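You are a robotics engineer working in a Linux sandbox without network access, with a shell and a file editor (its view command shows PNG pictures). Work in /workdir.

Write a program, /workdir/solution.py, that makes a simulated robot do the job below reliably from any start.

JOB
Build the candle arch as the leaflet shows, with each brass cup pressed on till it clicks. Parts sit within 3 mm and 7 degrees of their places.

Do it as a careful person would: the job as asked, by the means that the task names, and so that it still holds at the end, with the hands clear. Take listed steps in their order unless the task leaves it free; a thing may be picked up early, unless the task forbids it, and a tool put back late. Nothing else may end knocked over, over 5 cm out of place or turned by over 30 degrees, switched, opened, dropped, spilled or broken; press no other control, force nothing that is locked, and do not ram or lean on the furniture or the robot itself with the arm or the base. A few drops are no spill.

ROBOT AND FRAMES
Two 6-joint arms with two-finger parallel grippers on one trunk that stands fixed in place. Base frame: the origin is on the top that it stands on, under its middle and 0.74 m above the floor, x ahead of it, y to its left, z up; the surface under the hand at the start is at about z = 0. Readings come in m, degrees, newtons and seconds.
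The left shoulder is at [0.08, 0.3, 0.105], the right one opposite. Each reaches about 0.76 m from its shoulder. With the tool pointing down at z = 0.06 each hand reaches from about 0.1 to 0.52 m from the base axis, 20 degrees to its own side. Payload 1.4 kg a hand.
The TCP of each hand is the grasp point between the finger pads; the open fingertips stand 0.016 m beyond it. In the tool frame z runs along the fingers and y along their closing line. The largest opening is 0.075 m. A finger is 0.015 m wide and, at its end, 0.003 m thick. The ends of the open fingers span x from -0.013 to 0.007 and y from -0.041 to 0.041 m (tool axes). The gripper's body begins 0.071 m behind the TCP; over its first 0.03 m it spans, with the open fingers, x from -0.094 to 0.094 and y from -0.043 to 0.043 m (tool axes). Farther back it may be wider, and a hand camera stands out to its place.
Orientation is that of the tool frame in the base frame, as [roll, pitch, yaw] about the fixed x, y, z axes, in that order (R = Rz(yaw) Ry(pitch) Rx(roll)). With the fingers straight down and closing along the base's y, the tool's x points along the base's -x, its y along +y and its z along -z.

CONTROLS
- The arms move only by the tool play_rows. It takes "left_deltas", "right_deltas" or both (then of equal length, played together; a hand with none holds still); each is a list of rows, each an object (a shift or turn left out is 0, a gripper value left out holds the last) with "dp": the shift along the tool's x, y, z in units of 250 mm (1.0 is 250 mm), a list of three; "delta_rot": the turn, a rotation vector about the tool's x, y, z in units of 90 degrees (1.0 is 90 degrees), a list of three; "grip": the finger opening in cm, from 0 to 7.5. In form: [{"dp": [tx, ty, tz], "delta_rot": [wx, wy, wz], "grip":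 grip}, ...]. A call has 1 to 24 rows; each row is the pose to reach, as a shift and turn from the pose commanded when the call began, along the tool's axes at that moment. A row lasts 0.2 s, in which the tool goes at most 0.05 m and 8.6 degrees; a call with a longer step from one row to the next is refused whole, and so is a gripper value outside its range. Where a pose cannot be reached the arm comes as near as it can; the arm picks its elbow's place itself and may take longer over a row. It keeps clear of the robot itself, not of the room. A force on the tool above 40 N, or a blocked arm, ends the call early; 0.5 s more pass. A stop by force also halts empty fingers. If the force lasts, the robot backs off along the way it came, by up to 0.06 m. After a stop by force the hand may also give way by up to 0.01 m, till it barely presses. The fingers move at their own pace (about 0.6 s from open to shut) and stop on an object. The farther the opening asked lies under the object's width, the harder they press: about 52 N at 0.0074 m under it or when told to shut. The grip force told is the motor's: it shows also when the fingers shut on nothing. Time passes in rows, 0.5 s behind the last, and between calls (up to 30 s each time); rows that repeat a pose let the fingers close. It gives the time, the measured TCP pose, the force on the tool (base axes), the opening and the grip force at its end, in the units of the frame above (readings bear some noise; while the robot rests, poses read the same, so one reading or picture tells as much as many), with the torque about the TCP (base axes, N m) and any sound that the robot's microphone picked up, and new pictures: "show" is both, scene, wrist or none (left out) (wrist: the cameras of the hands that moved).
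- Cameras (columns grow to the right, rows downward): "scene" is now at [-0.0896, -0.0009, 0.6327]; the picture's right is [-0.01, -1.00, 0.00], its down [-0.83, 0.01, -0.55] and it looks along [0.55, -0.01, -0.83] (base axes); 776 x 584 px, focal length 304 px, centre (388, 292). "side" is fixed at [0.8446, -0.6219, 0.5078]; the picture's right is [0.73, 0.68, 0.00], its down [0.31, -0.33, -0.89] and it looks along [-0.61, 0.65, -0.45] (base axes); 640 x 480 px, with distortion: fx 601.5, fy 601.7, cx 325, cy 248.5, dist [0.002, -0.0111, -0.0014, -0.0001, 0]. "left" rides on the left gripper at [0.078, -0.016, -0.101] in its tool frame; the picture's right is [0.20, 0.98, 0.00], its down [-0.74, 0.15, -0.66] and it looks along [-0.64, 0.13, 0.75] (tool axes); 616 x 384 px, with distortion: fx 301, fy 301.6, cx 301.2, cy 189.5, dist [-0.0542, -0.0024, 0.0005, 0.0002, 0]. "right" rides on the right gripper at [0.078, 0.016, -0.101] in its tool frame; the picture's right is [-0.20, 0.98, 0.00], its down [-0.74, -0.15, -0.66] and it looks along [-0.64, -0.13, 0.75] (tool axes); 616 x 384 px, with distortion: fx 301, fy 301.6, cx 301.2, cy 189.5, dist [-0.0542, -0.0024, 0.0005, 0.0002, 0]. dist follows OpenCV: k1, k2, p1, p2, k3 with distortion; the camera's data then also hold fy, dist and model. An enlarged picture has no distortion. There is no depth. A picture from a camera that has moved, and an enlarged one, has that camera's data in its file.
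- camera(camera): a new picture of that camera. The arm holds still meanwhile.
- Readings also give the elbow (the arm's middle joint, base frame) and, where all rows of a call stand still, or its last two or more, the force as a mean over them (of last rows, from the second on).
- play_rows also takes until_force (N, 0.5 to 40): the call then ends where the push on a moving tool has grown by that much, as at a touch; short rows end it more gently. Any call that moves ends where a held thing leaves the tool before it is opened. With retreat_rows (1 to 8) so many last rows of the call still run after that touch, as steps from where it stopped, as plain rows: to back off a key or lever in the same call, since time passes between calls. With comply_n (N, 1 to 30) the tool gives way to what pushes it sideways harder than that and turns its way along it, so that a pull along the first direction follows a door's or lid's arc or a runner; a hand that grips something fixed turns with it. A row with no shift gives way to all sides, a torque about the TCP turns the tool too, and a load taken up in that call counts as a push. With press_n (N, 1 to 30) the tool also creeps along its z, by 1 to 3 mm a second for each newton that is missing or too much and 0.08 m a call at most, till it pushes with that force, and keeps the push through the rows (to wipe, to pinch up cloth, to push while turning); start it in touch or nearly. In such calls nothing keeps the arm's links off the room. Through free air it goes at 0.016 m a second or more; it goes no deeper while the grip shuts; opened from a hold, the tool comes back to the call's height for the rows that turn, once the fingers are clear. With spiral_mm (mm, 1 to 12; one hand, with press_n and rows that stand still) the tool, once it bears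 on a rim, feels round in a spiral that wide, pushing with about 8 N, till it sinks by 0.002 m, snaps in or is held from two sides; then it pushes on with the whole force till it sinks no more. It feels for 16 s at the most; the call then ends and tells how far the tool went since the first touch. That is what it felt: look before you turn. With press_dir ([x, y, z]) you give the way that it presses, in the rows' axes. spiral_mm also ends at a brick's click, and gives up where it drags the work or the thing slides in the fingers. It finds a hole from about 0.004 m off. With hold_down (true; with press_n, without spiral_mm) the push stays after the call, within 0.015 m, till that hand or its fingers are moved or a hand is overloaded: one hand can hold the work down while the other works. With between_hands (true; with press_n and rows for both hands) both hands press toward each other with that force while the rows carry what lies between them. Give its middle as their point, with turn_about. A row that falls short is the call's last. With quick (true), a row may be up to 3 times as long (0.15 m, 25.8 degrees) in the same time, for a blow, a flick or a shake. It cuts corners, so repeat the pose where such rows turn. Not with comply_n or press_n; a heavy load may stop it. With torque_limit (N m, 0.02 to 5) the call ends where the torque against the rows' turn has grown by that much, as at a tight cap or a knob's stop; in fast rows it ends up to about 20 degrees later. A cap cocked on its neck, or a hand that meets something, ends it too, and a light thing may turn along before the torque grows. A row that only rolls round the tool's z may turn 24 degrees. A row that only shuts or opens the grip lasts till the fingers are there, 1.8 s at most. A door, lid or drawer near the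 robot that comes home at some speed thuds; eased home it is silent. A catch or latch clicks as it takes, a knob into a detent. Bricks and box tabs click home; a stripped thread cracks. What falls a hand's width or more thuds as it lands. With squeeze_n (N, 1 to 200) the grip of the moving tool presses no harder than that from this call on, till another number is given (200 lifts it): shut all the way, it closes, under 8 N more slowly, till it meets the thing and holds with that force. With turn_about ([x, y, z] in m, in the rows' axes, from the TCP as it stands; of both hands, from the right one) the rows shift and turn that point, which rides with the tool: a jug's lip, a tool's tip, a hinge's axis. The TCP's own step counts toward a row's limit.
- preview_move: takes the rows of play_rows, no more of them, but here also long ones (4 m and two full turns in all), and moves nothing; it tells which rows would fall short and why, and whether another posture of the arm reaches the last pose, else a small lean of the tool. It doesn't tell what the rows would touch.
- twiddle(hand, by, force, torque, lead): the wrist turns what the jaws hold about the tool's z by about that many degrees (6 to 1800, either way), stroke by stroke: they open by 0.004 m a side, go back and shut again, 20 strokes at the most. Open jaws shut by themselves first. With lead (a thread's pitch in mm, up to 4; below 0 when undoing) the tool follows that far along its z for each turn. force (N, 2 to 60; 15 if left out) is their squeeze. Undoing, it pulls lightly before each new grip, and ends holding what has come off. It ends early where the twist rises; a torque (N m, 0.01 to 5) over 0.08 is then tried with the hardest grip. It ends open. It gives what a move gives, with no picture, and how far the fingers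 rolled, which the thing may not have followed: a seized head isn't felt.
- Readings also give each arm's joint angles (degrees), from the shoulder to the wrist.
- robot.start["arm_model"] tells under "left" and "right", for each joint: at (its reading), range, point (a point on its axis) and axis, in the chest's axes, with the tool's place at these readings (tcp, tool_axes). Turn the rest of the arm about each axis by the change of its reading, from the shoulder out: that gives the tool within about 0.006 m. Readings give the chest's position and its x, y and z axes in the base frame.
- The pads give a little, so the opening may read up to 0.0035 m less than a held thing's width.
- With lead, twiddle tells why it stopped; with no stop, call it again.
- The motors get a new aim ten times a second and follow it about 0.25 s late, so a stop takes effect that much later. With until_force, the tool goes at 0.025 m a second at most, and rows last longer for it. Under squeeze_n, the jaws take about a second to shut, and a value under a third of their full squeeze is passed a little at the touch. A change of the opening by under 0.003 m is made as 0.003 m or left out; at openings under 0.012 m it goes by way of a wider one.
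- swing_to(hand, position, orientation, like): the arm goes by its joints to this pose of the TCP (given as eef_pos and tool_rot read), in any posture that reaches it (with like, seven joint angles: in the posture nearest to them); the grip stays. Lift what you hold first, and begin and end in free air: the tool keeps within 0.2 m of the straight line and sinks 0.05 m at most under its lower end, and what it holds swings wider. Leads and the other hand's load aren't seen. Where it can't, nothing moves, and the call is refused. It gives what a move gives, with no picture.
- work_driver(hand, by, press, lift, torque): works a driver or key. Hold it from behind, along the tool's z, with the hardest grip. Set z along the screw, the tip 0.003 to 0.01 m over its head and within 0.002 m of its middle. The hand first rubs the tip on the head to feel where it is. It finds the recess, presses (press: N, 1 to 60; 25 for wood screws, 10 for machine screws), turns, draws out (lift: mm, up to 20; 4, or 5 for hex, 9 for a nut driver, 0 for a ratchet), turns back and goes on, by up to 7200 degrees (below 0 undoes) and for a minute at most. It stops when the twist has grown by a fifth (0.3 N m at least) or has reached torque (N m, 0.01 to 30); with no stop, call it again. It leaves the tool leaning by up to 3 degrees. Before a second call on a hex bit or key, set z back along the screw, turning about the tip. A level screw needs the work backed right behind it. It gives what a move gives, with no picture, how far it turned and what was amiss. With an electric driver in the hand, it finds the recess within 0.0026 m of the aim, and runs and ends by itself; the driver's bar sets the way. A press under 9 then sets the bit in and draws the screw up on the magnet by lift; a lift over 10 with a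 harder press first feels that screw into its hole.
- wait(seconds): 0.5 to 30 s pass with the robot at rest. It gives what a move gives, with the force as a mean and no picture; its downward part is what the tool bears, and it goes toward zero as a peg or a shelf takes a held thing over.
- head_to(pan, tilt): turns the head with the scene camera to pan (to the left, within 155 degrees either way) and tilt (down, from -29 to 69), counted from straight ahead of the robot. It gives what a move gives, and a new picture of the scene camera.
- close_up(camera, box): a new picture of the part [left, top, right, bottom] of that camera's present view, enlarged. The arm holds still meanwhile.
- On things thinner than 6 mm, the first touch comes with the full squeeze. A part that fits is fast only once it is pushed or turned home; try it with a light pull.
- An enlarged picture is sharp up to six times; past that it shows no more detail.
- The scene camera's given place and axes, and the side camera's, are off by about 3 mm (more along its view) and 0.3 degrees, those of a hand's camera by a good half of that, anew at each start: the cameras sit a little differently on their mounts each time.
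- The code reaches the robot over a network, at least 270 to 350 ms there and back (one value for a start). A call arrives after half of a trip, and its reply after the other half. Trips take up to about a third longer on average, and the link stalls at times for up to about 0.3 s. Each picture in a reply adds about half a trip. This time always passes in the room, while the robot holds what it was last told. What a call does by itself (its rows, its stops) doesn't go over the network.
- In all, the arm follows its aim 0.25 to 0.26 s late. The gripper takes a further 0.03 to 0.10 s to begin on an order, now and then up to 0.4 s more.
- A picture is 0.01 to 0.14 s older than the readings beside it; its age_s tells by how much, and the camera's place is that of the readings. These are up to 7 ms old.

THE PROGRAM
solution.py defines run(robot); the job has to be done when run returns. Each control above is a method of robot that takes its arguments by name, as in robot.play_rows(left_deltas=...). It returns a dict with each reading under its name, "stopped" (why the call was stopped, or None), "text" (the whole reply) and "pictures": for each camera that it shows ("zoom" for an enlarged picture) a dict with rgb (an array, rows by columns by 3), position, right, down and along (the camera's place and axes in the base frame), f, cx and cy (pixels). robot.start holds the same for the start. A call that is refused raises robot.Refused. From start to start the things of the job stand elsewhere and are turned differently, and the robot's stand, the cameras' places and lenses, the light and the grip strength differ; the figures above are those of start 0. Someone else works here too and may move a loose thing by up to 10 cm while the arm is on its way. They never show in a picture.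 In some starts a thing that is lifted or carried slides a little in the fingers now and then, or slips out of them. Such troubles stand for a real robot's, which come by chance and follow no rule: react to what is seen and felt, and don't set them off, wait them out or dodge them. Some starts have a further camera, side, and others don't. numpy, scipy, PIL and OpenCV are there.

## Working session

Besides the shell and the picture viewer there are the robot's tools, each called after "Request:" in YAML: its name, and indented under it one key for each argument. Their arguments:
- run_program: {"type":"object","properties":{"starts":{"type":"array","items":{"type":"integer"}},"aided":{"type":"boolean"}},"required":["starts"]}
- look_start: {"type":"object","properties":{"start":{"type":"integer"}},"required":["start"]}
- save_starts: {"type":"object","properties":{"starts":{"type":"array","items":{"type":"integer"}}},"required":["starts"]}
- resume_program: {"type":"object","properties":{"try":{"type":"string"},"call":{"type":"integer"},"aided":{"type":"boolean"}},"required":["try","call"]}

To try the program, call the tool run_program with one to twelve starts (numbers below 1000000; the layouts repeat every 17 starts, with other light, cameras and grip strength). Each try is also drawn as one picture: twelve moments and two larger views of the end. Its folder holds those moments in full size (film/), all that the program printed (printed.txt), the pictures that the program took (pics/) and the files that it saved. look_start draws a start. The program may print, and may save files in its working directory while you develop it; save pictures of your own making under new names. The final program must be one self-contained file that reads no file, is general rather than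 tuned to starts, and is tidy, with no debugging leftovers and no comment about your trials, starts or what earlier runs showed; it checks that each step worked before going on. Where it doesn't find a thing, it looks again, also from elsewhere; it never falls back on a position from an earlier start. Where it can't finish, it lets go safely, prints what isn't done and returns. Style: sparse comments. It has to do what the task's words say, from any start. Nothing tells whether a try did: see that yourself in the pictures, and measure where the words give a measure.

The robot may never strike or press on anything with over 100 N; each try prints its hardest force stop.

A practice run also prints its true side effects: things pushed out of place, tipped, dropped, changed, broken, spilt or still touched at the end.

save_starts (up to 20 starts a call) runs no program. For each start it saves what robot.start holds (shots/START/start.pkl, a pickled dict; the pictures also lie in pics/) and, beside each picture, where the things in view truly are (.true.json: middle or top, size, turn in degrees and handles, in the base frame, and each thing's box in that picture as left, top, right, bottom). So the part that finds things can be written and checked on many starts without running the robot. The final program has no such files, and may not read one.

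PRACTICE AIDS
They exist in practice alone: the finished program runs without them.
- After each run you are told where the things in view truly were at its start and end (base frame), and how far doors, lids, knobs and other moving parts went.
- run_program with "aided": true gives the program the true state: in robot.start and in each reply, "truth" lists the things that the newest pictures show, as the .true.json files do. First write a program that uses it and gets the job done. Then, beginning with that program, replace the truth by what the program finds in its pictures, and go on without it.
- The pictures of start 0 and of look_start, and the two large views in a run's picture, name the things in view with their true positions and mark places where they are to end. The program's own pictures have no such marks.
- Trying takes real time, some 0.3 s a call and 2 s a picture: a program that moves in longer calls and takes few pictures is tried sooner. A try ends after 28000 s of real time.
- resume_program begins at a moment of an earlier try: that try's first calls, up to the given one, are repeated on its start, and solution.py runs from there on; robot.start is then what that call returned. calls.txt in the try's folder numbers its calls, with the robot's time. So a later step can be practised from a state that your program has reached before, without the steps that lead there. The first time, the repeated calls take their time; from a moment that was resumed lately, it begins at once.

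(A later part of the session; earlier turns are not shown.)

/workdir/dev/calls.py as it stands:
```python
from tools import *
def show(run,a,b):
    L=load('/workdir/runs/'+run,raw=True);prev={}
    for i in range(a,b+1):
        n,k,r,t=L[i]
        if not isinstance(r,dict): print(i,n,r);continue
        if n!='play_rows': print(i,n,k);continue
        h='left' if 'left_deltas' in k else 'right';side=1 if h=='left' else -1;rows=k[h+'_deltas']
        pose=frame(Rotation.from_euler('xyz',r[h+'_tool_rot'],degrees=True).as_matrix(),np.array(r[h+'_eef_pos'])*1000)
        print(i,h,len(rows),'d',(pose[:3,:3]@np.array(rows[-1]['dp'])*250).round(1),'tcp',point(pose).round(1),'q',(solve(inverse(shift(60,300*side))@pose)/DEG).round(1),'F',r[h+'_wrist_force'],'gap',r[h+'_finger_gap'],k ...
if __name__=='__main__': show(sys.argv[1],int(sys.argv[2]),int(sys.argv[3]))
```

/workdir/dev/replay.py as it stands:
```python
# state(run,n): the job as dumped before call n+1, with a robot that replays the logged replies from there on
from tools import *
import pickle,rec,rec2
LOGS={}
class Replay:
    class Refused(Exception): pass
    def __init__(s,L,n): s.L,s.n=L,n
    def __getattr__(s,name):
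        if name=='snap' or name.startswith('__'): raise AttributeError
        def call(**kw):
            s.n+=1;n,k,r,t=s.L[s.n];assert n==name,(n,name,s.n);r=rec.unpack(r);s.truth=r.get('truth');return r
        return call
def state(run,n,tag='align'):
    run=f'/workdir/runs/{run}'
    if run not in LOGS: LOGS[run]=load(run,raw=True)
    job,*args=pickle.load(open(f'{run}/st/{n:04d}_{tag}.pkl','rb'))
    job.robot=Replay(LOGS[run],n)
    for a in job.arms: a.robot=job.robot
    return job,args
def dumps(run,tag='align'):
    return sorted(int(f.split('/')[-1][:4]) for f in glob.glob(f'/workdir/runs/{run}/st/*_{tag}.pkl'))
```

View /workdir/dev/m.png

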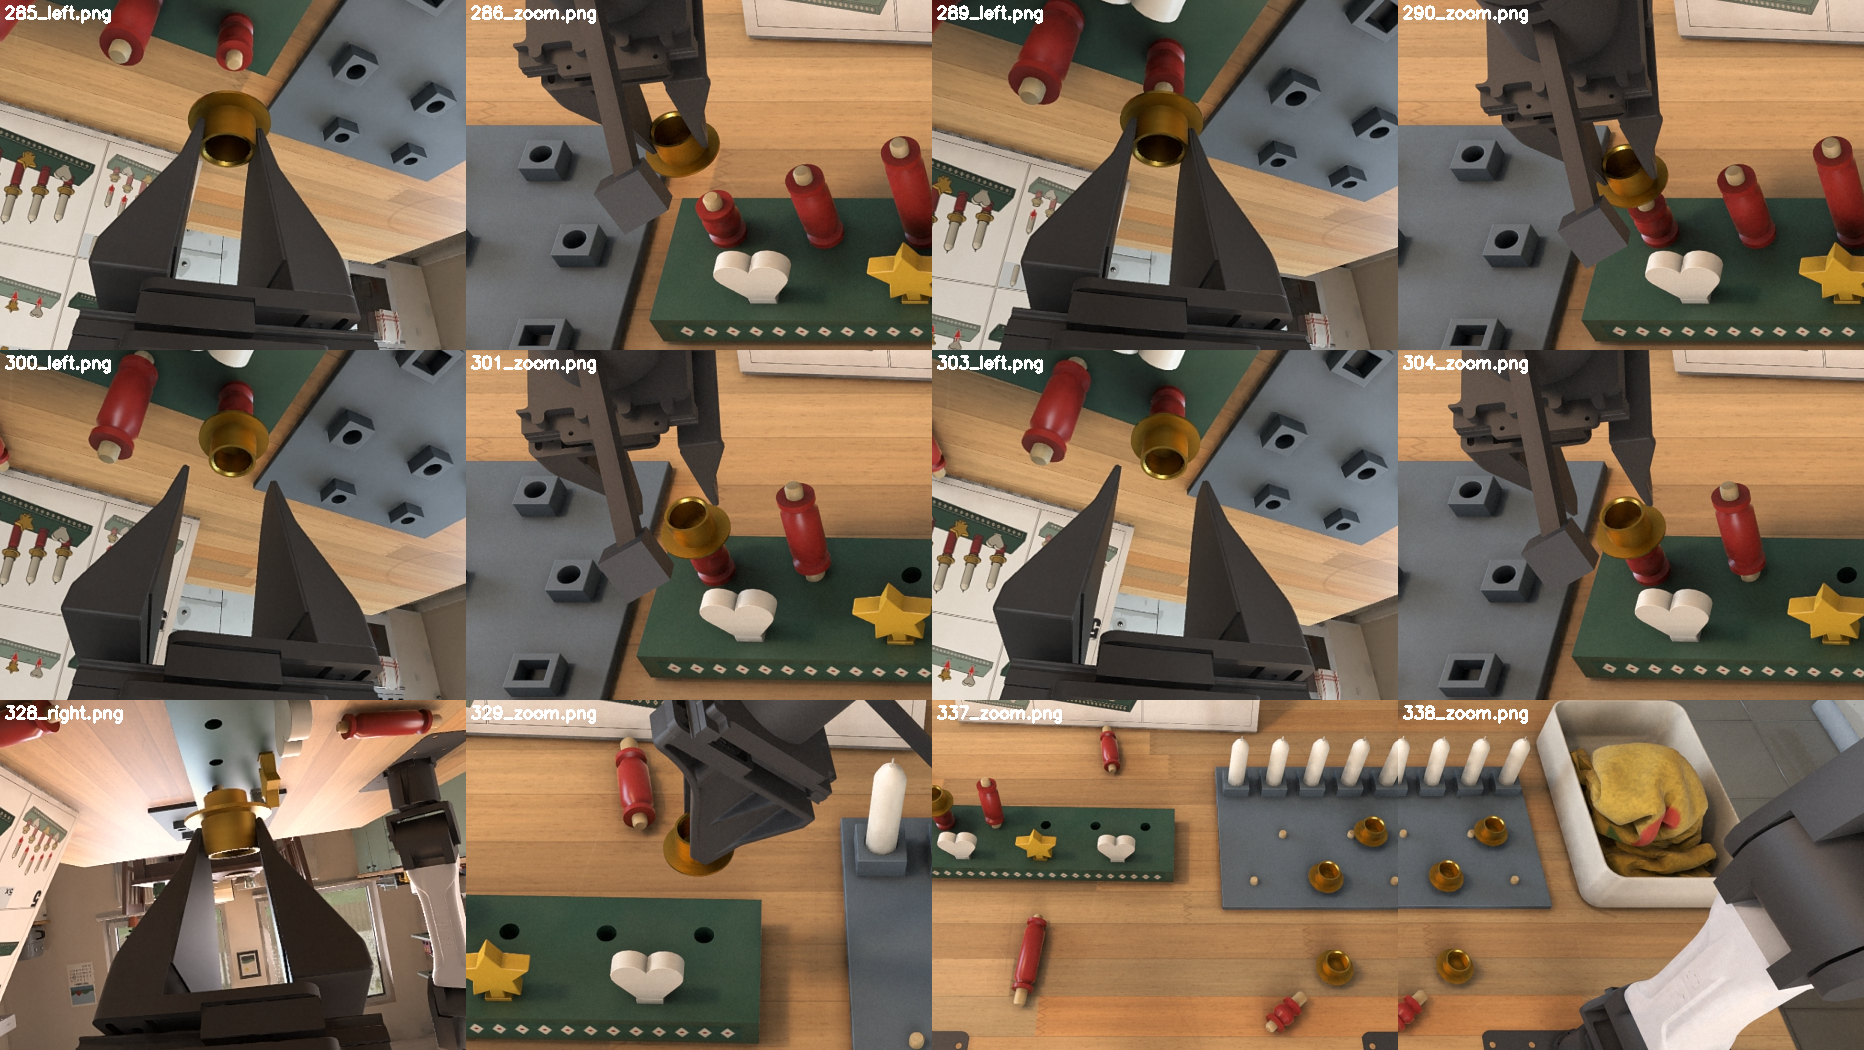

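```bash
cd /workdir/dev; export OMP_NUM_THREADS=1 OPENBLAS_NUM_THREADS=1; for r in 021_start139 021_start149 021_start150 022_start154 032_start188 041_start278; do grep -h "left the fingers" ../runs/$r/dbg.txt | while read c rest; do n=${c#c}; if ! grep -q "^c$((n-2)) Trying: TEST" ../runs/$r/dbg.txt; then echo "$r $c $rest"; python3 calls.py $r $((n-2)) $n | cut -c1-240; fi; done; done 2>&1 | head -80
```

```text
021_start139 c287 Trying again, since the heart left the fingers.
285 right 1 d [ 1.4 -1.4 -6.7] tcp [ 503.2 -473.2   58.2] q [-25.6  32.5 -10.5  48.6  -1.6  65.4] F [-1.3, -0.2, 0.3] gap 0.0182    []
286 right 2 d [ 0.  0. -0.] tcp [ 501.7 -473.3   58.3] q [-25.5  32.3 -10.4  48.8  -2.1  65.7] F [3.3, -1.0, 5.9] gap 0.0095    []
287 right 4 d [ 2.8  0.1 41.4] tcp [ 485.6 -471.2   92. ] q [-25.6  31.5 -17.8  60.6  -3.6  65. ] F [0.8, -0.8, 3.0] gap 0.0045    []
021_start149 c612 Trying again, since the medium column left the fingers.
610 right 2 d [-0.  0. -0.] tcp [361.9 -53.3 115.3] q [38.4 20.5 -8.2 62.7 -5.2 28.7] F [-0.6, 0.7, 0.0] gap 0.0211    []
611 right 4 d [ 0.6  0.4 39.5] tcp [361.6 -56.1 151.7] q [ 38.2  21.6 -18.1  72.1  -5.1  27.6] F [-1.9, -1.2, -6.3] gap 0.0206    []
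612 right 13 d [-136.8   68.3   27.5] tcp [364.  -55.  154.8] q [ 38.1  21.6 -18.7  72.   -5.2  27.6] F [-0.8, -0.3, -0.6] gap 0.0  stopped in row 1 (right hand): the held thing left the tool; thud []
021_start149 c1110 Trying again, since the star left the fingers.
1108 wait {'seconds': 1.5}
1109 left 4 d [ 0.1  0.7 39.8] tcp [ 256.7 -156.4  126.2] q [-61.1  11.2  25.  -10.1 -18.4   5.6] F [1.3, -0.7, -1.1] gap 0.0442    []
1110 left 24 d [-569.8 -166.7  396.1] tcp [356.6 475.9 206.7] q [33.4 -7.6  8.6 50.9 -6.1  1.9] F [0.4, 0.2, -0.7] gap 0.0  stopped in row 21 (left hand): the held thing left the tool; thud []
021_start150 c218 Trying again, since the medium column left the fingers.
216 left 2 d [0. 0. 0.] tcp [486.5 441.2  26.2] q [ 20.3  29.9  -0.   37.4 -10.7  20.5] F [2.3, 0.1, 1.2] gap 0.0205    []
217 left 4 d [ 0.2 -0.6 41.2] tcp [486.9 440.9  65.1] q [ 20.3  28.2  -6.5  45.6 -10.7  20.5] F [-0.6, -0.7, -1.6] gap 0.0205    []
218 left 17 d [-337.5 -420.1   71.6] tcp [442.6 274.  149.6] q [-2.1 13.  -5.1 59.4 -7.  10.9] F [1.2, 0.2, 0.6] gap 0.0  stopped in row 7 (left hand): the held thing left the tool;  thud []
021_start150 c689 Trying again, since the short column left the fingers.
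687 camera {'camera': 'left'}
688 close_up {'camera': 'scene', 'box': [287, 243, 431, 351]}
689 left 15 d [ -0.1  -0.9 -73.8] tcp [221.2  57.5 145.8] q [-54.4  -1.8  11.2  63.7  -2.1  -5. ] F [-0.5, 0.5, -0.9] gap 0.0 14 stopped in row 1 (left hand): the force on the tool changed   []
021_start150 c772 Trying again, since the short column left the fingers.
770 right 2 d [ 0. -0. -0.] tcp [239.3  27.7  53.2] q [60.2 21.6  4.3 51.5  2.4  0.3] F [-0.3, -0.4, -0.4] gap 0.0215    []
771 right 4 d [ 0.  -0.3 41.5] tcp [240.7  23.9  90.6] q [60.  20.6 -2.9 60.4  1.8  0.2] F [0.2, -0.4, -5.4] gap 0.0213    []
772 right 6 d [ 15.1 -77.7  45.6] tcp [237.8 -54.5 168.5] q [52.5  4.5 -0.8 72.6  2.4  1.6] F [0.9, 0.6, 0.0] gap 0.0  stopped in row 5 (right hand): the held thing left the tool;  []
021_start150 c839 Trying again, since the short column left the fingers.
837 left 2 d [-0. -0.  0.] tcp [193.8 -54.7  81.2] q [-67.6  18.2   2.9  52.4  -4.7   3.2] F [-0.2, 1.0, 0.9] gap 0.0211    []
838 left 4 d [ 0.4  1.5 40.9] tcp [192.8 -53.2 118.5] q [-67.4  17.9  -5.3  61.4  -5.5   3.9] F [-0.5, -0.1, -3.6] gap 0.0192    []
839 left 8 d [110.1 114.5  22.9] tcp [192.3 -52.  129.6] q [-67.5  16.3  -5.6  61.9  -5.4   4. ] F [0.7, -2.3, 1.0] gap 0.0  stopped in row 1 (left hand): the held thing left the tool;   []
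021_start150 c911 Trying again, since the short column left the fingers.
909 left 2 d [-0.  0. -0.] tcp [275.9  53.   55.5] q [-49.6  20.4   5.8  61.2  -3.6  19.8] F [1.1, 1.3, 0.4] gap 0.0215    []
910 left 4 d [-0.3  1.2 41.5] tcp [278.2  53.5  92.5] q [-49.4  19.   -0.9  68.8  -3.3  20.1] F [0.6, -1.0, -2.8] gap 0.0212    []
911 left 7 d [-117.1    4.6   50.9] tcp [276.1  56.5 102.4] q [-49.4  17.6  -1.4  70.2  -3.2  19.8] F [1.2, -0.3, 0.7] gap 0.0  stopped in row 1 (left hand): the held thing left the tool;   []
021_start150 c952 Trying again, since the short column left the fingers.
950 right 1 d [ 1.  -0.  -8.1] tcp [ 185.5 -102.9   88.2] q [ 55.8 -10.5  31.6  55.8   1.3   4.3] F [1.0, 0.6, 0.0] gap 0.0338    []
951 right 2 d [ 0. -0.  0.] tcp [ 184.2 -102.5   88. ] q [ 55.7 -10.6  31.8  55.7   2.    4. ] F [0.4, 0.1, 0.3] gap 0.0213    []
952 right 4 d [-0.2 -1.  39.9] tcp [ 185.7 -101.5   97.5] q [ 55.5 -10.9  29.9  57.5   2.    3.7] F [-0.9, -0.6, -0.8] gap 0.0  stopped in row 2 (right hand): the held thing left the tool;  []
032_start188 c233 Trying again, since the tall column left the fingers.
231 left 2 d [-0.  0. -0.] tcp [332.5 282.7  79.9] q [ -3.3  -4.6  28.6  49.8   3.4 -15.4] F [-1.2, 0.0, -0.1] gap 0.0205    []
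232 left 4 d [-0.7  0.2 41.2] tcp [332.3 282.1 119.3] q [ -3.4  -5.5  20.5  58.9   3.4 -15.4] F [-0.2, -0.7, -0.6] gap 0.0205    []
233 left 15 d [-136.1 -326.4    2.9] tcp [360.  198.3 241.6] q [-18.5   1.1 -12.9  76.3   1.4  -7.1] F [-1.0, -0.1, -1.9] gap 0.0  stopped in row 6 (left hand): the held thing left the tool;  thud []
041_start278 c97 Trying again: the star left the fingers.
95 left 2 d [ 0.  0. -0.] tcp [202.2 350.3  16.3] q [ 32.1  10.7  37.9  63.5  -7.5 -14.8] F [1.1, 1.6, 6.9] gap 0.0441    []
96 left 4 d [-0.6 -0.8 40.9] tcp [204.2 350.7  52.8] q [ 31.9   5.9  33.4  71.9  -7.6 -15. ] F [0.1, 0.6, -1.0] gap 0.0441    []
97 left 24 d [ -16.4 -465.9 -145.5] tcp [321.6 422.4 222.9] q [23.  -7.2 -0.1 71.2  4.6 -3.7] F [-0.4, -0.3, -0.2] gap 0.0  stopped in row 9 (left hand): the held thing left the tool;  thud []
041_start278 c597 Trying again: the medium column left the fingers.
595 right 1 d [ 2.4  0.7 -5. ] tcp [ 480.2 -121.    11.7] q [22.5 32.4 -0.5 34.7  3.5 -7.6] F [-0.3, -0.3, 1.1] gap 0.0337    []
596 right 2 d [ 0.  0. -0.] tcp [ 480.6 -121.8   11.8] q [22.4 32.4 -0.6 34.7  3.6 -7.5] F [-0.3, -0.7, 0.1] gap 0.0203    []
597 right 4 d [ 0.  -0.4 41.6] tcp [ 480.9 -121.3   50. ] q [22.4 30.4 -6.5 42.7  3.6 -7.6] F [-0.1, 0.3, -0.4] gap 0.0  stopped in row 4 (right hand): the held thing left the tool;  []
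```

```bash
cd /workdir; for r in 041_start278 041_start277 041_start275 041_start286 041_start283; do echo == $r; grep -h -A1 "BEST" runs/$r/dbg.txt | grep -B1 filled | grep -v "^--" | paste - - | awk '{n=substr($1,2)+0; if(n>60)print}' | sed -E 's/\[\(([0-9.-]+), ([0-9.-]+), [0-9]+\).*\] [0-9]+\s+c[0-9]+ +filled/share \1 score \2 filled/' | cut -c1-150 | awk '{for(i=1;i<=NF;i++) if($i=="share"&&$(i+1)>.42) print}' | head -48; done
```

```text
== 041_start278
c64    BEST star [258.    6.7  26.2] 42 share 0.59 score 32.9 filled 0.3 2 [212.   3.  60.]
c69    BEST star [268.    7.1   8.9] 88 share 0.86 score 122.7 filled 0.68 4 [240.   3.  10.]
c104    BEST star [424.5 381.   23.6] 71 share 0.64 score 32.7 filled 0.45 2 [373. 360.  60.]
c109    BEST star [424.4 389.2  11.5] 1 share 0.46 score 0.8 filled 0.14 4 [408. 388.  40.]
c109    BEST star [425.4 389.3  11.3] 4 share 0.47 score 0.8 filled 0.3 4 [450. 367.  10.]
c228    BEST star [440.5 299.4   5.6] 90 share 0.72 score 96.9 filled 0.59 4 [401. 276.  60.]
c228    BEST short column [510.5 289.6  10.8] 91 share 0.72 score 96.1 filled 0.47 4 [464. 283.  60.]
c236    BEST star [440.7 299.5   5.5] 91 share 0.7 score 176.8 filled 0.64 6 [422. 297.  40.]
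c236    BEST short column [510.4 289.4  11. ] 91 share 0.7 score 158.0 filled 0.66 6 [499. 283.  22.]
c330    BEST heart [309.4 177.9  13.6] 91 share 0.84 score 95.4 filled 0.76 3 [254. 164.  60.]
c335    BEST heart [309.  177.6  14.3] 90 share 0.83 score 165.6 filled 0.78 5 [282. 178.  22.]
c407    BEST tall column [352.5 155.4  59.8] 13 share 0.86 score 115.4 filled 0.7 4 [324. 150.  60.]
c411    BEST tall column [352.7 155.4  59.4] 14 share 0.88 score 185.5 filled 0.77 6 [338. 150.  40.]
c434    BEST heart [415.2  -1.4  25.6] 60 share 0.6 score 21.0 filled 0.43 2 [366.   3.  60.]
c439    BEST heart [410.4   1.1  25.8] 25 share 0.43 score 26.1 filled 0.26 4 [394. -11.  60.]
c439    BEST heart [424.1  -7.1  15.4] 71 share 0.8 score 80.4 filled 0.42 4 [429.  10.  10.]
c547    BEST tall column [347.8 153.2  59.9] 4 share 0.58 score 72.1 filled 0.11 3 [317. 136.  60.]
c547    BEST medium column [ 487.9 -101.7   10.4] 90 share 0.76 score 58.4 filled 0.54 2 [ 415. -102.   60.]
c552    BEST medium column [ 487.1 -101.7   10.7] 90 share 0.74 score 128.1 filled 0.62 4 [ 457. -109.   10.]
c606    BEST tall column [354.7 156.2  57.1] 14 share 0.8 score 66.4 filled 0.09 3 [317. 136.  60.]
c606    BEST medium column [ 493.1 -102.7   10.4] 90 share 0.73 score 55.3 filled 0.52 2 [ 429. -109.   60.]
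c618    BEST medium column [ 492.3 -102.7   10.9] 90 share 0.72 score 147.0 filled 0.57 5 [499. -88.  10.]
c726    BEST cup [ 295.6 -385.6   21.2] 0 share 0.72 score 61.5 filled 0.47 2 [ 261. -368.   60.]
c730    BEST cup [ 295.1 -384.9   22.1] 0 share 0.72 score 136.2 filled 0.6 4 [ 275. -375.   40.]
c829    BEST cup [ 388.4 -316.3   16.9] 23 share 0.59 score 12.7 filled -0.05 2 [ 373. -291.   60.]
c829    BEST cup [ 385.1 -318.8   19.6] 24 share 0.6 score 11.6 filled -0.04 2 [ 408. -312.   10.]
c837    BEST cup [ 388.8 -322.3   17.5] 128 share 0.46 score 18.3 filled -0.08 5 [ 401. -312.   22.]
c837    BEST cup [ 343.5 -292.4   68.9] 31 share 0.64 score 33.5 filled -0.02 5 [ 366. -291.   60.]
c845    BEST cup [ 401.8 -322.2   16.4] 113 share 0.59 score 81.6 filled 0.08 6 [ 401. -312.   22.]
c861    BEST cup [ 401.9 -322.1   16.4] 113 share 0.6 score 100.5 filled 0.09 6 [ 401. -312.   22.]
c906    BEST cup [ 387.4 -316.7   17.4] 51 share 0.69 score 10.3 filled -0.0 2 [ 373. -291.   60.]
c906    BEST cup [ 390.  -318.6   17.3] 31 share 0.6 score 13.6 filled -0.08 2 [ 415. -319.   10.]
c906    BEST cup [ 317.5 -165.4   48.5] 81 share 0.43 score 23.9 filled 0.0 3 [ 310. -144.   60.]
c914    BEST cup [ 401.7 -322.3   16.5] 113 share 0.59 score 57.3 filled -0.12 5 [ 401. -312.   22.]
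c914    BEST cup [ 340.6 -292.1   71.5] 11 share 0.65 score 42.6 filled 0.0 5 [ 366. -291.   60.]
c922    BEST cup [ 401.6 -321.9   16.8] 113 share 0.6 score 85.3 filled 0.1 6 [ 401. -312.   22.]
c938    BEST cup [ 401.6 -321.9   16.9] 112 share 0.62 score 103.5 filled 0.22 6 [ 401. -312.   22.]
== 041_start277
c131    BEST short column [230.9 202.6  15.4] 90 share 0.62 score 76.1 filled 0.51 3 [198. 192.  60.]
c133    BEST short column [231.2 202.7  15.1] 90 share 0.58 score 88.4 filled 0.53 4 [212. 192.  60.]
c153    BEST short column [363.3 175.5  48.9] 1 share 0.83 score 23.8 filled 0.66 3 [345. 164.  60.]
c158    BEST short column [359.  173.9  54.7] 1 share 0.91 score 195.0 filled 0.72 5 [345. 178.  60.]
c440    BEST cup [ 368.9 -418.2   21.1] 83 share 0.5 score 21.5 filled 0.14 2 [ 331. -389.   60.]
c440    BEST medium column [462.2 -32.4  10.4] 90 share 0.7 score 109.2 filled 0.43 5 [450. -25.  22.]
c440    BEST heart [321.8 -59.1  33.7] 91 share 0.94 score 191.2 filled 0.87 5 [303. -53.  40.]
c440    BEST heart [339.3 128.5  33.7] 91 share 0.88 score 105.2 filled 0.64 5 [338. 136.  40.]
c461    BEST cup [ 374.7 -419.    15.4] 30 share 0.7 score 117.9 filled 0.11 6 [ 359. -410.   22.]
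c461    BEST medium column [461.9 -32.4  10.5] 90 share 0.75 score 201.0 filled 0.6 6 [464. -32.  10.]
c461    BEST heart [321.7 -59.   33.7] 91 share 0.95 score 252.4 filled 0.87 6 [338. -67.  40.]
c461    BEST heart [339.3 128.5  33.6] 91 share 0.91 score 221.3 filled 0.82 6 [338. 136.  40.]
c481    BEST cup [ 374.1 -418.8   16.4] 30 share 0.71 score 173.1 filled 0.3 6 [ 366. -417.   10.]
c545    BEST cup [ 399.2 -149.1   20.5] 74 share 0.52 score 63.6 filled -0.32 6 [ 394. -151.   22.]
c545    BEST short column [ 367.9 -153.6   12.6] 80 share 0.67 score 99.1 filled 0.62 5 [ 373. -144.   10.]
c545    BEST heart [319.6 126.2  33.6] 91 share 0.84 score 161.4 filled 0.84 5 [317. 136.  40.]
c560    BEST cup [ 401.6 -149.3   18.8] 72 share 0.51 score 69.3 filled -0.14 6 [ 394. -151.   22.]
c560    BEST short column [ 368.1 -153.9   11.8] 88 share 0.69 score 158.4 filled 0.71 6 [ 366. -151.   10.]
c560    BEST heart [319.6 126.1  33.6] 91 share 0.88 score 232.4 filled 0.87 6 [317. 136.  40.]
c580    BEST cup [ 401.2 -149.5   18.6] 74 share 0.52 score 65.8 filled -0.01 6 [ 394. -151.   22.]
c644    BEST cup [ 385.1 -148.1   24.8] 76 share 0.43 score 10.7 filled -0.37 2 [ 359. -130.   60.]
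c644    BEST cup [ 402.  -149.9   17.3] 74 share 0.64 score 30.4 filled 0.12 3 [ 394. -151.   22.]
c644    BEST heart [166.8  62.    5.7] 90 share 0.87 score 71.6 filled 0.9 2 [128.  66.  60.]
c656    BEST heart [166.7  61.8   6.2] 90 share 0.9 score 146.6 filled 0.94 4 [149.  73.  10.]
c676    BEST cup [ 400.8 -149.6   18.7] 74 share 0.57 score 73.6 filled 0.06 6 [ 401. -158.   22.]
c691    BEST cup [ 401.2 -149.1   19.4] 72 share 0.65 score 39.7 filled -0.06 3 [ 394. -151.   22.]
c696    BEST cup [ 400.8 -149.2   18.9] 74 share 0.58 score 58.8 filled -0.07 5 [ 394. -151.   22.]
c730    BEST cup [ 404.6 -150.8   14.3] 37 share 0.47 score 13.0 filled 0.08 2 [ 359. -130.   60.]
c730    BEST cup [ 406.5 -149.6   16.2] 48 share 0.48 score 22.7 filled 0.12 3 [ 394. -151.   22.]
c735    BEST cup [ 400.5 -149.4   19.2] 74 share 0.59 score 62.1 filled -0.07 5 [ 394. -151.   22.]
c834    BEST cup [ 390.6 -145.3   19.3] 114 share 0.51 score 16.6 filled 0.05 3 [ 394. -151.   22.]
c834    BEST heart [193.8 -93.5   5.7] 90 share 0.89 score 71.5 filled 0.95 2 [ 156. -102.   60.]
c843    BEST cup [ 400.3 -149.2   19.7] 73 share 0.6 score 81.4 filled 0.01 6 [ 401. -158.   22.]
c843    BEST heart [193.8 -93.3   5.9] 90 share 0.88 score 192.0 filled 0.9 5 [ 184. -116.   10.]
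c862    BEST cup [ 400.7 -149.5   19.3] 74 share 0.53 score 64.8 filled -0.11 6 [ 401. -151.   22.]
== 041_start275
c85    BEST heart [454.1 279.9  24.8] 10 share 0.62 score 38.4 filled 0.84 3 [408. 255.  60.]
c90    BEST heart [479.  293.3   5.8] 90 share 0.89 score 155.1 filled 0.87 5 [443. 283.  40.]
c94    BEST heart [478.9 293.2   5.7] 90 share 0.89 score 212.2 filled 0.89 6 [450. 283.  22.]
c364    BEST cup [ 168.9 -329.6   13.3] 0 share 0.68 score 59.1 filled 0.78 2 [ 135. -305.   60.]
c364    BEST cup [ 168.9 -329.7   13.3] 0 share 0.69 score 61.7 filled 0.77 2 [ 135. -305.   60.]
c601    BEST candle [ 289.6 -143.4   41.9] 1 share 0.95 score 80.1 filled 0.97 3 [ 254. -137.   60.]
c605    BEST candle [ 289.  -143.1   42.3] 0 share 0.93 score 138.4 filled 1.0 5 [ 282. -151.   40.]
== 041_start286
c188    BEST medium column [255.5 150.8  67.1] 0 share 0.92 score 141.4 filled 0.77 3 [240. 143.  60.]
c193    BEST medium column [255.6 150.9  67.1] 0 share 0.93 score 245.7 filled 0.81 5 [247. 143.  60.]
c631    BEST candle [ 530.9 -272.2   10.6] 89 share 0.96 score 85.8 filled 0.94 3 [ 464. -228.   60.]
c636    BEST candle [ 531.1 -272.4   10.4] 90 share 0.97 score 153.8 filled 0.97 5 [ 499. -242.   40.]
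== 041_start283
c111    BEST heart [278.6 631.8  35.5] 10 share 0.62 score 68.3 filled -0.1 6 [282. 668.  10.]
c123    BEST heart [276.7 629.5  34.1] 1 share 0.88 score 207.6 filled 0.0 6 [282. 668.  10.]
c123    BEST heart [ 20.  316.2  19.7] 65 share 0.43 score 9.8 filled 0.01 4 [ 16. 304.  22.]
c127    BEST heart [276.7 629.5  34.1] 1 share 0.88 score 206.6 filled 0.0 6 [282. 668.  10.]
c127    BEST heart [590.  448.5  14.8] 68 share 0.44 score 17.8 filled 0.06 6 [562. 465.  40.]
c131    BEST heart [276.7 629.5  34.1] 0 share 0.88 score 207.1 filled 0.0 6 [282. 668.  10.]
c131    BEST heart [ 16.3 301.   34.6] 19 share 0.51 score 14.7 filled -0.08 4 [ 16. 304.  22.]
c135    BEST heart [276.7 629.5  34.1] 1 share 0.88 score 207.7 filled 0.0 6 [282. 668.  10.]
c135    BEST heart [ 20.3 331.4  19.5] 64 share 0.47 score 9.2 filled -0.02 4 [ 16. 304.  22.]
c176    BEST heart [-6.1 44.6 27.4] 57 share 0.61 score 8.9 filled -0.32 1 [-40.  31.  10.]
c176    BEST heart [13.  48.  18.4] 64 share 0.52 score 3.9 filled -0.02 1 [-5. 52. 10.]
c198    BEST heart [378.2 183.4  52.6] 41 share 0.69 score 49.5 filled -0.03 5 [415. 192.  22.]
c246    BEST heart [641.  447.9   6.9] 88 share 0.45 score 9.4 filled 0.03 6 [625. 465.  10.]
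c253    BEST heart [-8.1 36.8 36.2] 31 share 0.47 score 3.3 filled -0.48 1 [-40.  38.  22.]
c253    BEST heart [ 2.4 41.6 22.2] 50 share 0.51 score 4.2 filled -0.37 1 [ 2. 52. 10.]
c282    BEST heart [395.2 187.8  34.5] 39 share 0.62 score 35.8 filled 0.0 5 [415. 192.  22.]
c318    BEST heart [ 9.4 40.7 25. ] 111 share 0.48 score 3.7 filled -0.19 1 [-40.  38.  22.]
c318    BEST heart [-14.1  35.5  23.8] 59 share 0.48 score 4.8 filled -1.04 1 [ 2. 52. 10.]
c340    BEST heart [395.  187.5  34.8] 41 share 0.66 score 38.5 filled 0.01 5 [415. 192.  22.]
c355    BEST heart [108.6 390.4   5.7] 90 share 0.56 score 33.8 filled 0.14 6 [100. 381.  10.]
c363    BEST heart [108.6 390.4   5.7] 90 share 0.57 score 34.4 filled 0.14 6 [100. 381.  10.]
c367    BEST heart [108.6 390.4   5.7] 90 share 0.56 score 33.8 filled 0.14 6 [100. 381.  10.]
c374    BEST heart [207.1 -75.   25.5] 29 share 0.43 score 14.8 filled -1.71 2 [198. -74.  60.]
c413    BEST heart [389.1 183.5  43.3] 41 share 0.66 score 44.0 filled -0.01 6 [415. 192.  22.]
c440    BEST heart [ 2.5 45.  25.8] 33 share 0.54 score 4.2 filled 0.08 1 [-40.  38.  10.]
c440    BEST heart [14.9 46.9 19.7] 90 share 0.5 score 3.8 filled 0.15 1 [ 2. 52. 10.]
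c489    BEST heart [639.7 453.8  15.9] 113 share 0.51 score 15.4 filled 0.07 6 [569. 465.  22.]
c489    BEST heart [384.3 186.1  44.7] 42 share 0.72 score 76.7 filled -0.0 6 [415. 192.  22.]
c502    BEST heart [587.1 449.3  20.3] 26 share 0.43 score 4.5 filled 0.01 6 [569. 458.  10.]
c502    BEST heart [663.   39.3  21.2] 90 share 0.46 score 15.9 filled 0.08 6 [625.  31.  10.]
c522    BEST heart [ 7.7 42.8 31. ] 29 share 0.52 score 3.4 filled -0.05 1 [-40.  31.  10.]
c522    BEST heart [17.7 47.3 19.4] 83 share 0.45 score 2.8 filled -0.05 1 [-5. 52. 10.]
c522    BEST heart [208.5 -71.4  22.8] 26 share 0.43 score 11.8 filled -1.63 2 [198. -74.  60.]
c522    BEST heart [204.7 448.2  29.5] 23 share 0.48 score 25.8 filled -1.2 2 [198. 465.  60.]
c537    BEST heart [396.5 191.3  30.2] 41 share 0.66 score 49.1 filled -0.02 5 [415. 192.  22.]
c549    BEST heart [372.6 618.   39.4] 49 share 0.51 score 9.7 filled -0.01 6 [401. 605.  22.]
c578    BEST heart [111.3 392.1  18.8] 46 share 0.43 score 8.8 filled 0.09 6 [100. 416.  10.]
c597    BEST heart [109.2 390.1   6. ] 90 share 0.62 score 33.7 filled 0.13 6 [ 93. 409.  10.]
c604    BEST heart [17.6 40.9 29.3] 64 share 0.43 score 1.9 filled -0.05 1 [-40.  31.  10.]
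c604    BEST heart [206.5 461.8  28.3] 23 share 0.48 score 25.6 filled -1.19 2 [198. 465.  60.]
c619    BEST heart [385.3 185.8  44.5] 41 share 0.72 score 47.4 filled -0.02 5 [415. 192.  22.]
c619    BEST heart [ 95.  305.2  27.3] 68 share 0.49 score 14.3 filled 0.02 6 [ 93. 227.  10.]
c651    BEST heart [ 96.2 310.5  26.6] 60 share 0.54 score 15.5 filled 0.02 6 [ 93. 227.  10.]
c651    BEST heart [109.5 389.8   6. ] 90 share 0.56 score 28.3 filled 0.14 6 [135. 402.  22.]
c661    BEST heart [109.4 389.9   5.9] 90 share 0.64 score 32.0 filled 0.15 6 [135. 402.  22.]
c669    BEST heart [ 4.3 45.9 23.1] 14 share 0.46 score 2.2 filled 0.16 1 [-40.  31.  10.]
c699    BEST heart [394.2 187.4  35.5] 40 share 0.67 score 46.6 filled -0.01 5 [415. 192.  22.]
c711    BEST heart [110.7 389.6   6.4] 90 share 0.59 score 25.0 filled 0.14 6 [135. 402.  22.]
```

```bash
cd /workdir; grep -v "    fit \|near \|\[fit" runs/041_start283/dbg.txt | awk -F' ' '{n=substr($1,2)+0; if(n>=66&&n<=140)print}' | cut -c1-190 | head -70; grep -n "def denies" -B2 -A14 dev/src/40_fit.py
```

```text
c68 seize heart [260.5 470.4  33.7] moved [-0.6  0.3 -0.3] share [0.88, 0.86] q [ 45.   5.  16.  68.   1. -39.] open 12.0
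c73   gap 10.8 miss [ 0.   0.2 -0.5] force [ 0.5 -0.6  0. ]
c75 Trying: TEST DROP heart [250. 484. 229.]
c76   !! thud, thud None
c77 Trying again: the heart left the fingers.
c84 fixture foot [2.16 0.56 2.15]
c84 fixture wood tray [2.27 0.69 0.71 1.17 2.27]
c84 fixture candle tray [2.88 2.87 0.94]
c84 fixture leaflet 1.53
c84 fixture basket 0.99
c84 review star [313. 239.  45.] [(0.85, 78), (0.79, 76)]
c84 review cup [ 88. -80.  13.] [(0.33, 109)]
c87 review cup [ 88. -79.  13.] [(0.32, 110), (0.36, 75)]
c87 review short column [396. 652.  34.] [(0.84, 61), (0.33, 8)]
c87 review short column [364. 608.  35.] [(0.91, 54), (0.08, 7)]
c87 review medium column [379. 471.  47.] [(0.89, 93), (0.18, 27)]
c87 review medium column [385. 429.  47.] [(0.89, 92), (0.23, 27)]
c87 review cup [ 267. -157.   22.] [(0.62, 113), (0.63, 112), (0.57, 66)]
c87 review cup [283. -80.  23.] [(0.67, 109), (0.41, 44)]
c87 review cup [254.   7.  22.] [(0.71, 113), (0.39, 41)]
c87 review cup [346.   4.  22.] [(0.68, 106), (0.0, 0)]
c87 review candle [ 409. -159.   50.] [(0.79, 50), (0.8, 50), (0.35, 47)]
c87 review candle [ 405. -111.   50.] [(0.8, 50), (0.52, 42)]
c87 review candle [402. -64.  50.] [(0.82, 50), (0.52, 29)]
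c87 review candle [398. -16.  50.] [(0.79, 50), (0.0, 0)]
c87 review candle [394.  32.  50.] [(0.8, 50), (0.0, 0)]
c87 review tall column [336. 543.  60.] [(0.91, 81), (0.05, 16)]
c87 review heart [277. 629.  34.] [(0.8, 62), (0.09, 30)]
c87    BEST heart [374.8 175.1  40. ] 0 [(0.2, -19.5, 0), (0.15, -25.4, 0)] 2
c87    BEST heart [249.8 304.3  39.9] 0 [(0.21, -11.4, 0), (0.2, -11.4, 0)] 2
c87    BEST heart [-47.5 -33.3  18.5] 32 [(0.24, -0.9, 32), (0.24, -1.5, 31), (0.25, -2.7, 14), (0.22, -5.4, 14)] 10
c87    filled -0.49 2 [-40. -32.  10.]
c87    BEST heart [271.  682.   32.2] 45 [(0.29, 0.6, 45), (0.28, 0.1, 36), (0.26, -0.5, 57), (0.24, -0.7, 45)] 25
c87    filled 0.36 3 [254. 619.  60.]
c87    BEST heart [257.4 685.7  29.7] 39 [(0.14, -3.5, 39), (0.14, -3.6, 38), (0.13, -3.8, 39), (0.13, -4.0, 90)] 5
c87    filled 0.5 2 [261. 661.  22.]
c87    BEST heart [-60.7  36.2  22.5] 14 [(0.24, -2.1, 14), (0.22, -4.2, 38), (0.21, -8.1, 0)] 3
c87    filled 0.08 2 [-40.  38.  60.]
c87    BEST heart [249.1 679.5  37.4] 37 [(0.29, 0.6, 37), (0.29, 0.6, 37), (0.26, 0.0, 35), (0.25, -0.0, 73)] 25
c87    filled 0.5 2 [212. 605.  60.]
c87    BEST heart [291.6 733.4  29. ] 36 [(0.22, -1.3, 36), (0.18, -2.7, 36), (0.18, -2.7, 34), (0.08, -6.6, 90)] 5
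c87    filled 0.5 2 [317. 689.  22.]
c87    BEST heart [60.7 12.6  6. ] 72 [(0.14, -1.3, 72), (0.14, -1.5, 72), (0.2, -5.4, 0), (0.12, -5.6, 90)] 5
c87    filled 0.26 2 [ 37. -46.  60.]
c87    BEST heart [61.8 11.6 -1.2] 73 [(0.25, -0.1, 73), (0.19, -0.3, 65), (0.26, -1.6, 0), (0.12, -2.6, 72)] 6
c87    filled 0.22 2 [44. -4. 40.]
c87 search: missing ['heart'] looks at [[-47.0, -33.0, 19.0], [271.0, 682.0, 32.0], [-61.0, 36.0, 23.0], [292.0, 733.0, 29.0], [61.0, 13.0, 6.0]]
c111    BEST heart [374.8 175.2  39.9] 0 [(0.2, -22.2, 0), (0.16, -29.1, 0)] 2
c111    BEST heart [249.9 304.3  39.8] 0 [(0.24, -9.1, 0), (0.21, -13.0, 0)] 2
c111    BEST heart [278.6 631.8  35.5] 10 [(0.62, 68.3, 10)] 1
c111    filled -0.1 6 [282. 668.  10.]
c111    BEST heart [608.4 464.2  15.2] 80 [(0.21, -1.0, 80), (0.22, -1.1, 44), (0.22, -1.1, 90), (0.21, -1.2, 80)] 5
c111    filled 0.05 4 [548. 465.  22.]
c111    BEST heart [ 14.8 332.6  23.8] 12 [(0.31, 1.4, 12), (0.3, 1.1, 11), (0.33, 0.1, 28), (0.3, 0.1, 50)] 24
c111    filled 0.03 4 [ 16. 304.  22.]
c111    BEST heart [156.4 310.5  53.8] 1 [(0.2, -17.9, 1)] 1
c111    filled -0.57 5 [163. 311.  22.]
c111    BEST heart [575.5 455.4  19.9] 43 [(0.26, -0.4, 43), (0.25, -0.6, 44), (0.14, -2.5, 90), (0.19, -2.7, 0)] 5
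c111    filled 0.05 4 [590. 458.  10.]
c111    BEST heart [196.9 331.7  58.3] 27 [(0.22, -11.6, 27), (0.22, -12.8, 26)] 2
c111    filled -0.6 4 [198. 346.  10.]
c111    BEST heart [ 85.1 228.6   9. ] 99 [(0.36, 4.4, 99), (0.37, 4.4, 100), (0.35, 4.2, 98), (0.35, 3.9, 104)] 25
c111    filled 0.14 4 [ 79. 213.  10.]
c111    BEST heart [203.7 474.3  34.5] 27 [(0.41, 19.1, 27), (0.41, 18.7, 25), (0.41, 18.6, 25), (0.4, 18.2, 26)] 22
c111    filled -0.55 4 [198. 465.  60.]
c111 search: missing ['heart'] looks at [[279.0, 632.0, 35.0], [608.0, 464.0, 15.0], [15.0, 333.0, 24.0], [576.0, 455.0, 20.0], [85.0, 229.0, 9.0]]
c123    BEST heart [374.8 175.2  39.9] 0 [(0.2, -22.2, 0), (0.16, -29.1, 0)] 2
c123    BEST heart [249.9 304.3  39.8] 0 [(0.24, -9.1, 0), (0.21, -13.0, 0)] 2
c123    BEST heart [276.7 629.5  34.1] 1 [(0.88, 207.6, 1)] 1
c123    filled 0.0 6 [282. 668.  10.]
100-        return hits.sum() / (len(hits) + 4)
101-
102:    def denies(self, thing):
103-        """Whether the thing should be in sight, and no view shows it."""
104-        hits = [self.hits(thing, view) for view in self.views]
105-        return sum(map(len, hits)) > 15 and all(h.sum() < .33 * (len(h) + 6) for h in hits)
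106-
107-    def doubt(self, body):
108-        basis = self.basis(body)
109-        return basis @ self.spread @ basis.T
```

```bash
cd /workdir/dev; export OMP_NUM_THREADS=1 OPENBLAS_NUM_THREADS=1; cp -r src src25; cat ed.py; grep -n "def clearance" -A22 src/*.py | cut -c1-200; cat t_refind.py | head -50
```

```text
def sub(f,a,b):
    import glob
    p=glob.glob(f'/workdir/dev/src/{f}*')[0];s=open(p).read();assert s.count(a)==1,(f,s.count(a),a);open(p,'w').write(s.replace(a,b))
def between(f,a,b,new):
    import glob
    p=glob.glob(f'/workdir/dev/src/{f}*')[0];s=open(p).read();assert s.count(a)==1,(f,s.count(a),a);i=s.index(a);j=s.index(b,i+1) if b else len(s);open(p,'w').write(s[:i]+new+s[j:])
src/20_things.py:174:def clearance(balls, things, far=40):
src/20_things.py-175-    """For each row of balls (x, y, z, radius), the least distance to the things."""
src/20_things.py-176-    flat, room = balls.reshape(-1, 4), np.full(balls[..., 0].size, float(far))
src/20_things.py-177-    for thing in things:
src/20_things.py-178-        low = np.flatnonzero(flat[:, 2] - flat[:, 3] < thing.top + far)
src/20_things.py-179-        near = low[norm(flat[low, :3] - thing.middle) < thing.shape.size + flat[low, 3] + far]
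src/20_things.py-180-        local = carry(inverse(thing.pose), flat[near, :3])
src/20_things.py-181-        for middle, half, radius in thing.shape.solids if len(near) else ():
src/20_things.py-182-            x, y, z = (abs(local - middle) - half).T
src/20_things.py-183-            side = np.hypot(np.maximum(x, 0), np.maximum(y, 0)) - radius
src/20_things.py-184-            room[near] = np.minimum(room[near], np.hypot(np.maximum(side, 0), np.maximum(z, 0)) - flat[near, 3])
src/20_things.py-185-    return room.reshape(balls.shape[:-1]).min(-1)
src/20_things.py-186-
src/20_things.py-187-
src/20_things.py-188-def carry_balls(pose, balls):
src/20_things.py-189-    centres = carry(pose, balls[..., :3])
src/20_things.py-190-    return np.concatenate([centres, np.broadcast_to(balls[..., 3:], centres.shape[:-1] + (1,))], -1)
from replay import *
A.print=lambda *a:None
Job.park=lambda s,a:None
def test(run):
    n=dumps(run,'review')[-1];job,_=state(run,n,'review');L=job.robot.L
    job.robot.n=next(i for i in range(n,len(L)) if L[i][0]=='head_to')-1
    for arm in job.arms: arm.reading=L[job.robot.n][2]
    views=job.scan()+[job.scene];parts=list(job.world.parts);held=[s.part for s in job.seats];out=[]
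    for k in ks:
        job.world.parts=list(parts)
        for s,p in zip(job.seats,held): s.part=p
        job.world.forget(held[k]);job.vacate();known=list(job.world.parts);t=time.time()
        d=job.find(views);new=[p for p in job.world.parts if p not in known]
        miss=min([norm(p.middle-held[k].middle) for p in new if p.shape is held[k].shape]+[999])
        out.append(f"{k}:{'ok' if not any(s.part is None for s in job.seats) else 'SEATED' if job.seats[k].part else round(miss)}")
    print(run,*out,flush=True)
ks=[int(k) for k in sys.argv[1].split(',')]
for run in sys.argv[2:]: test(run)
```

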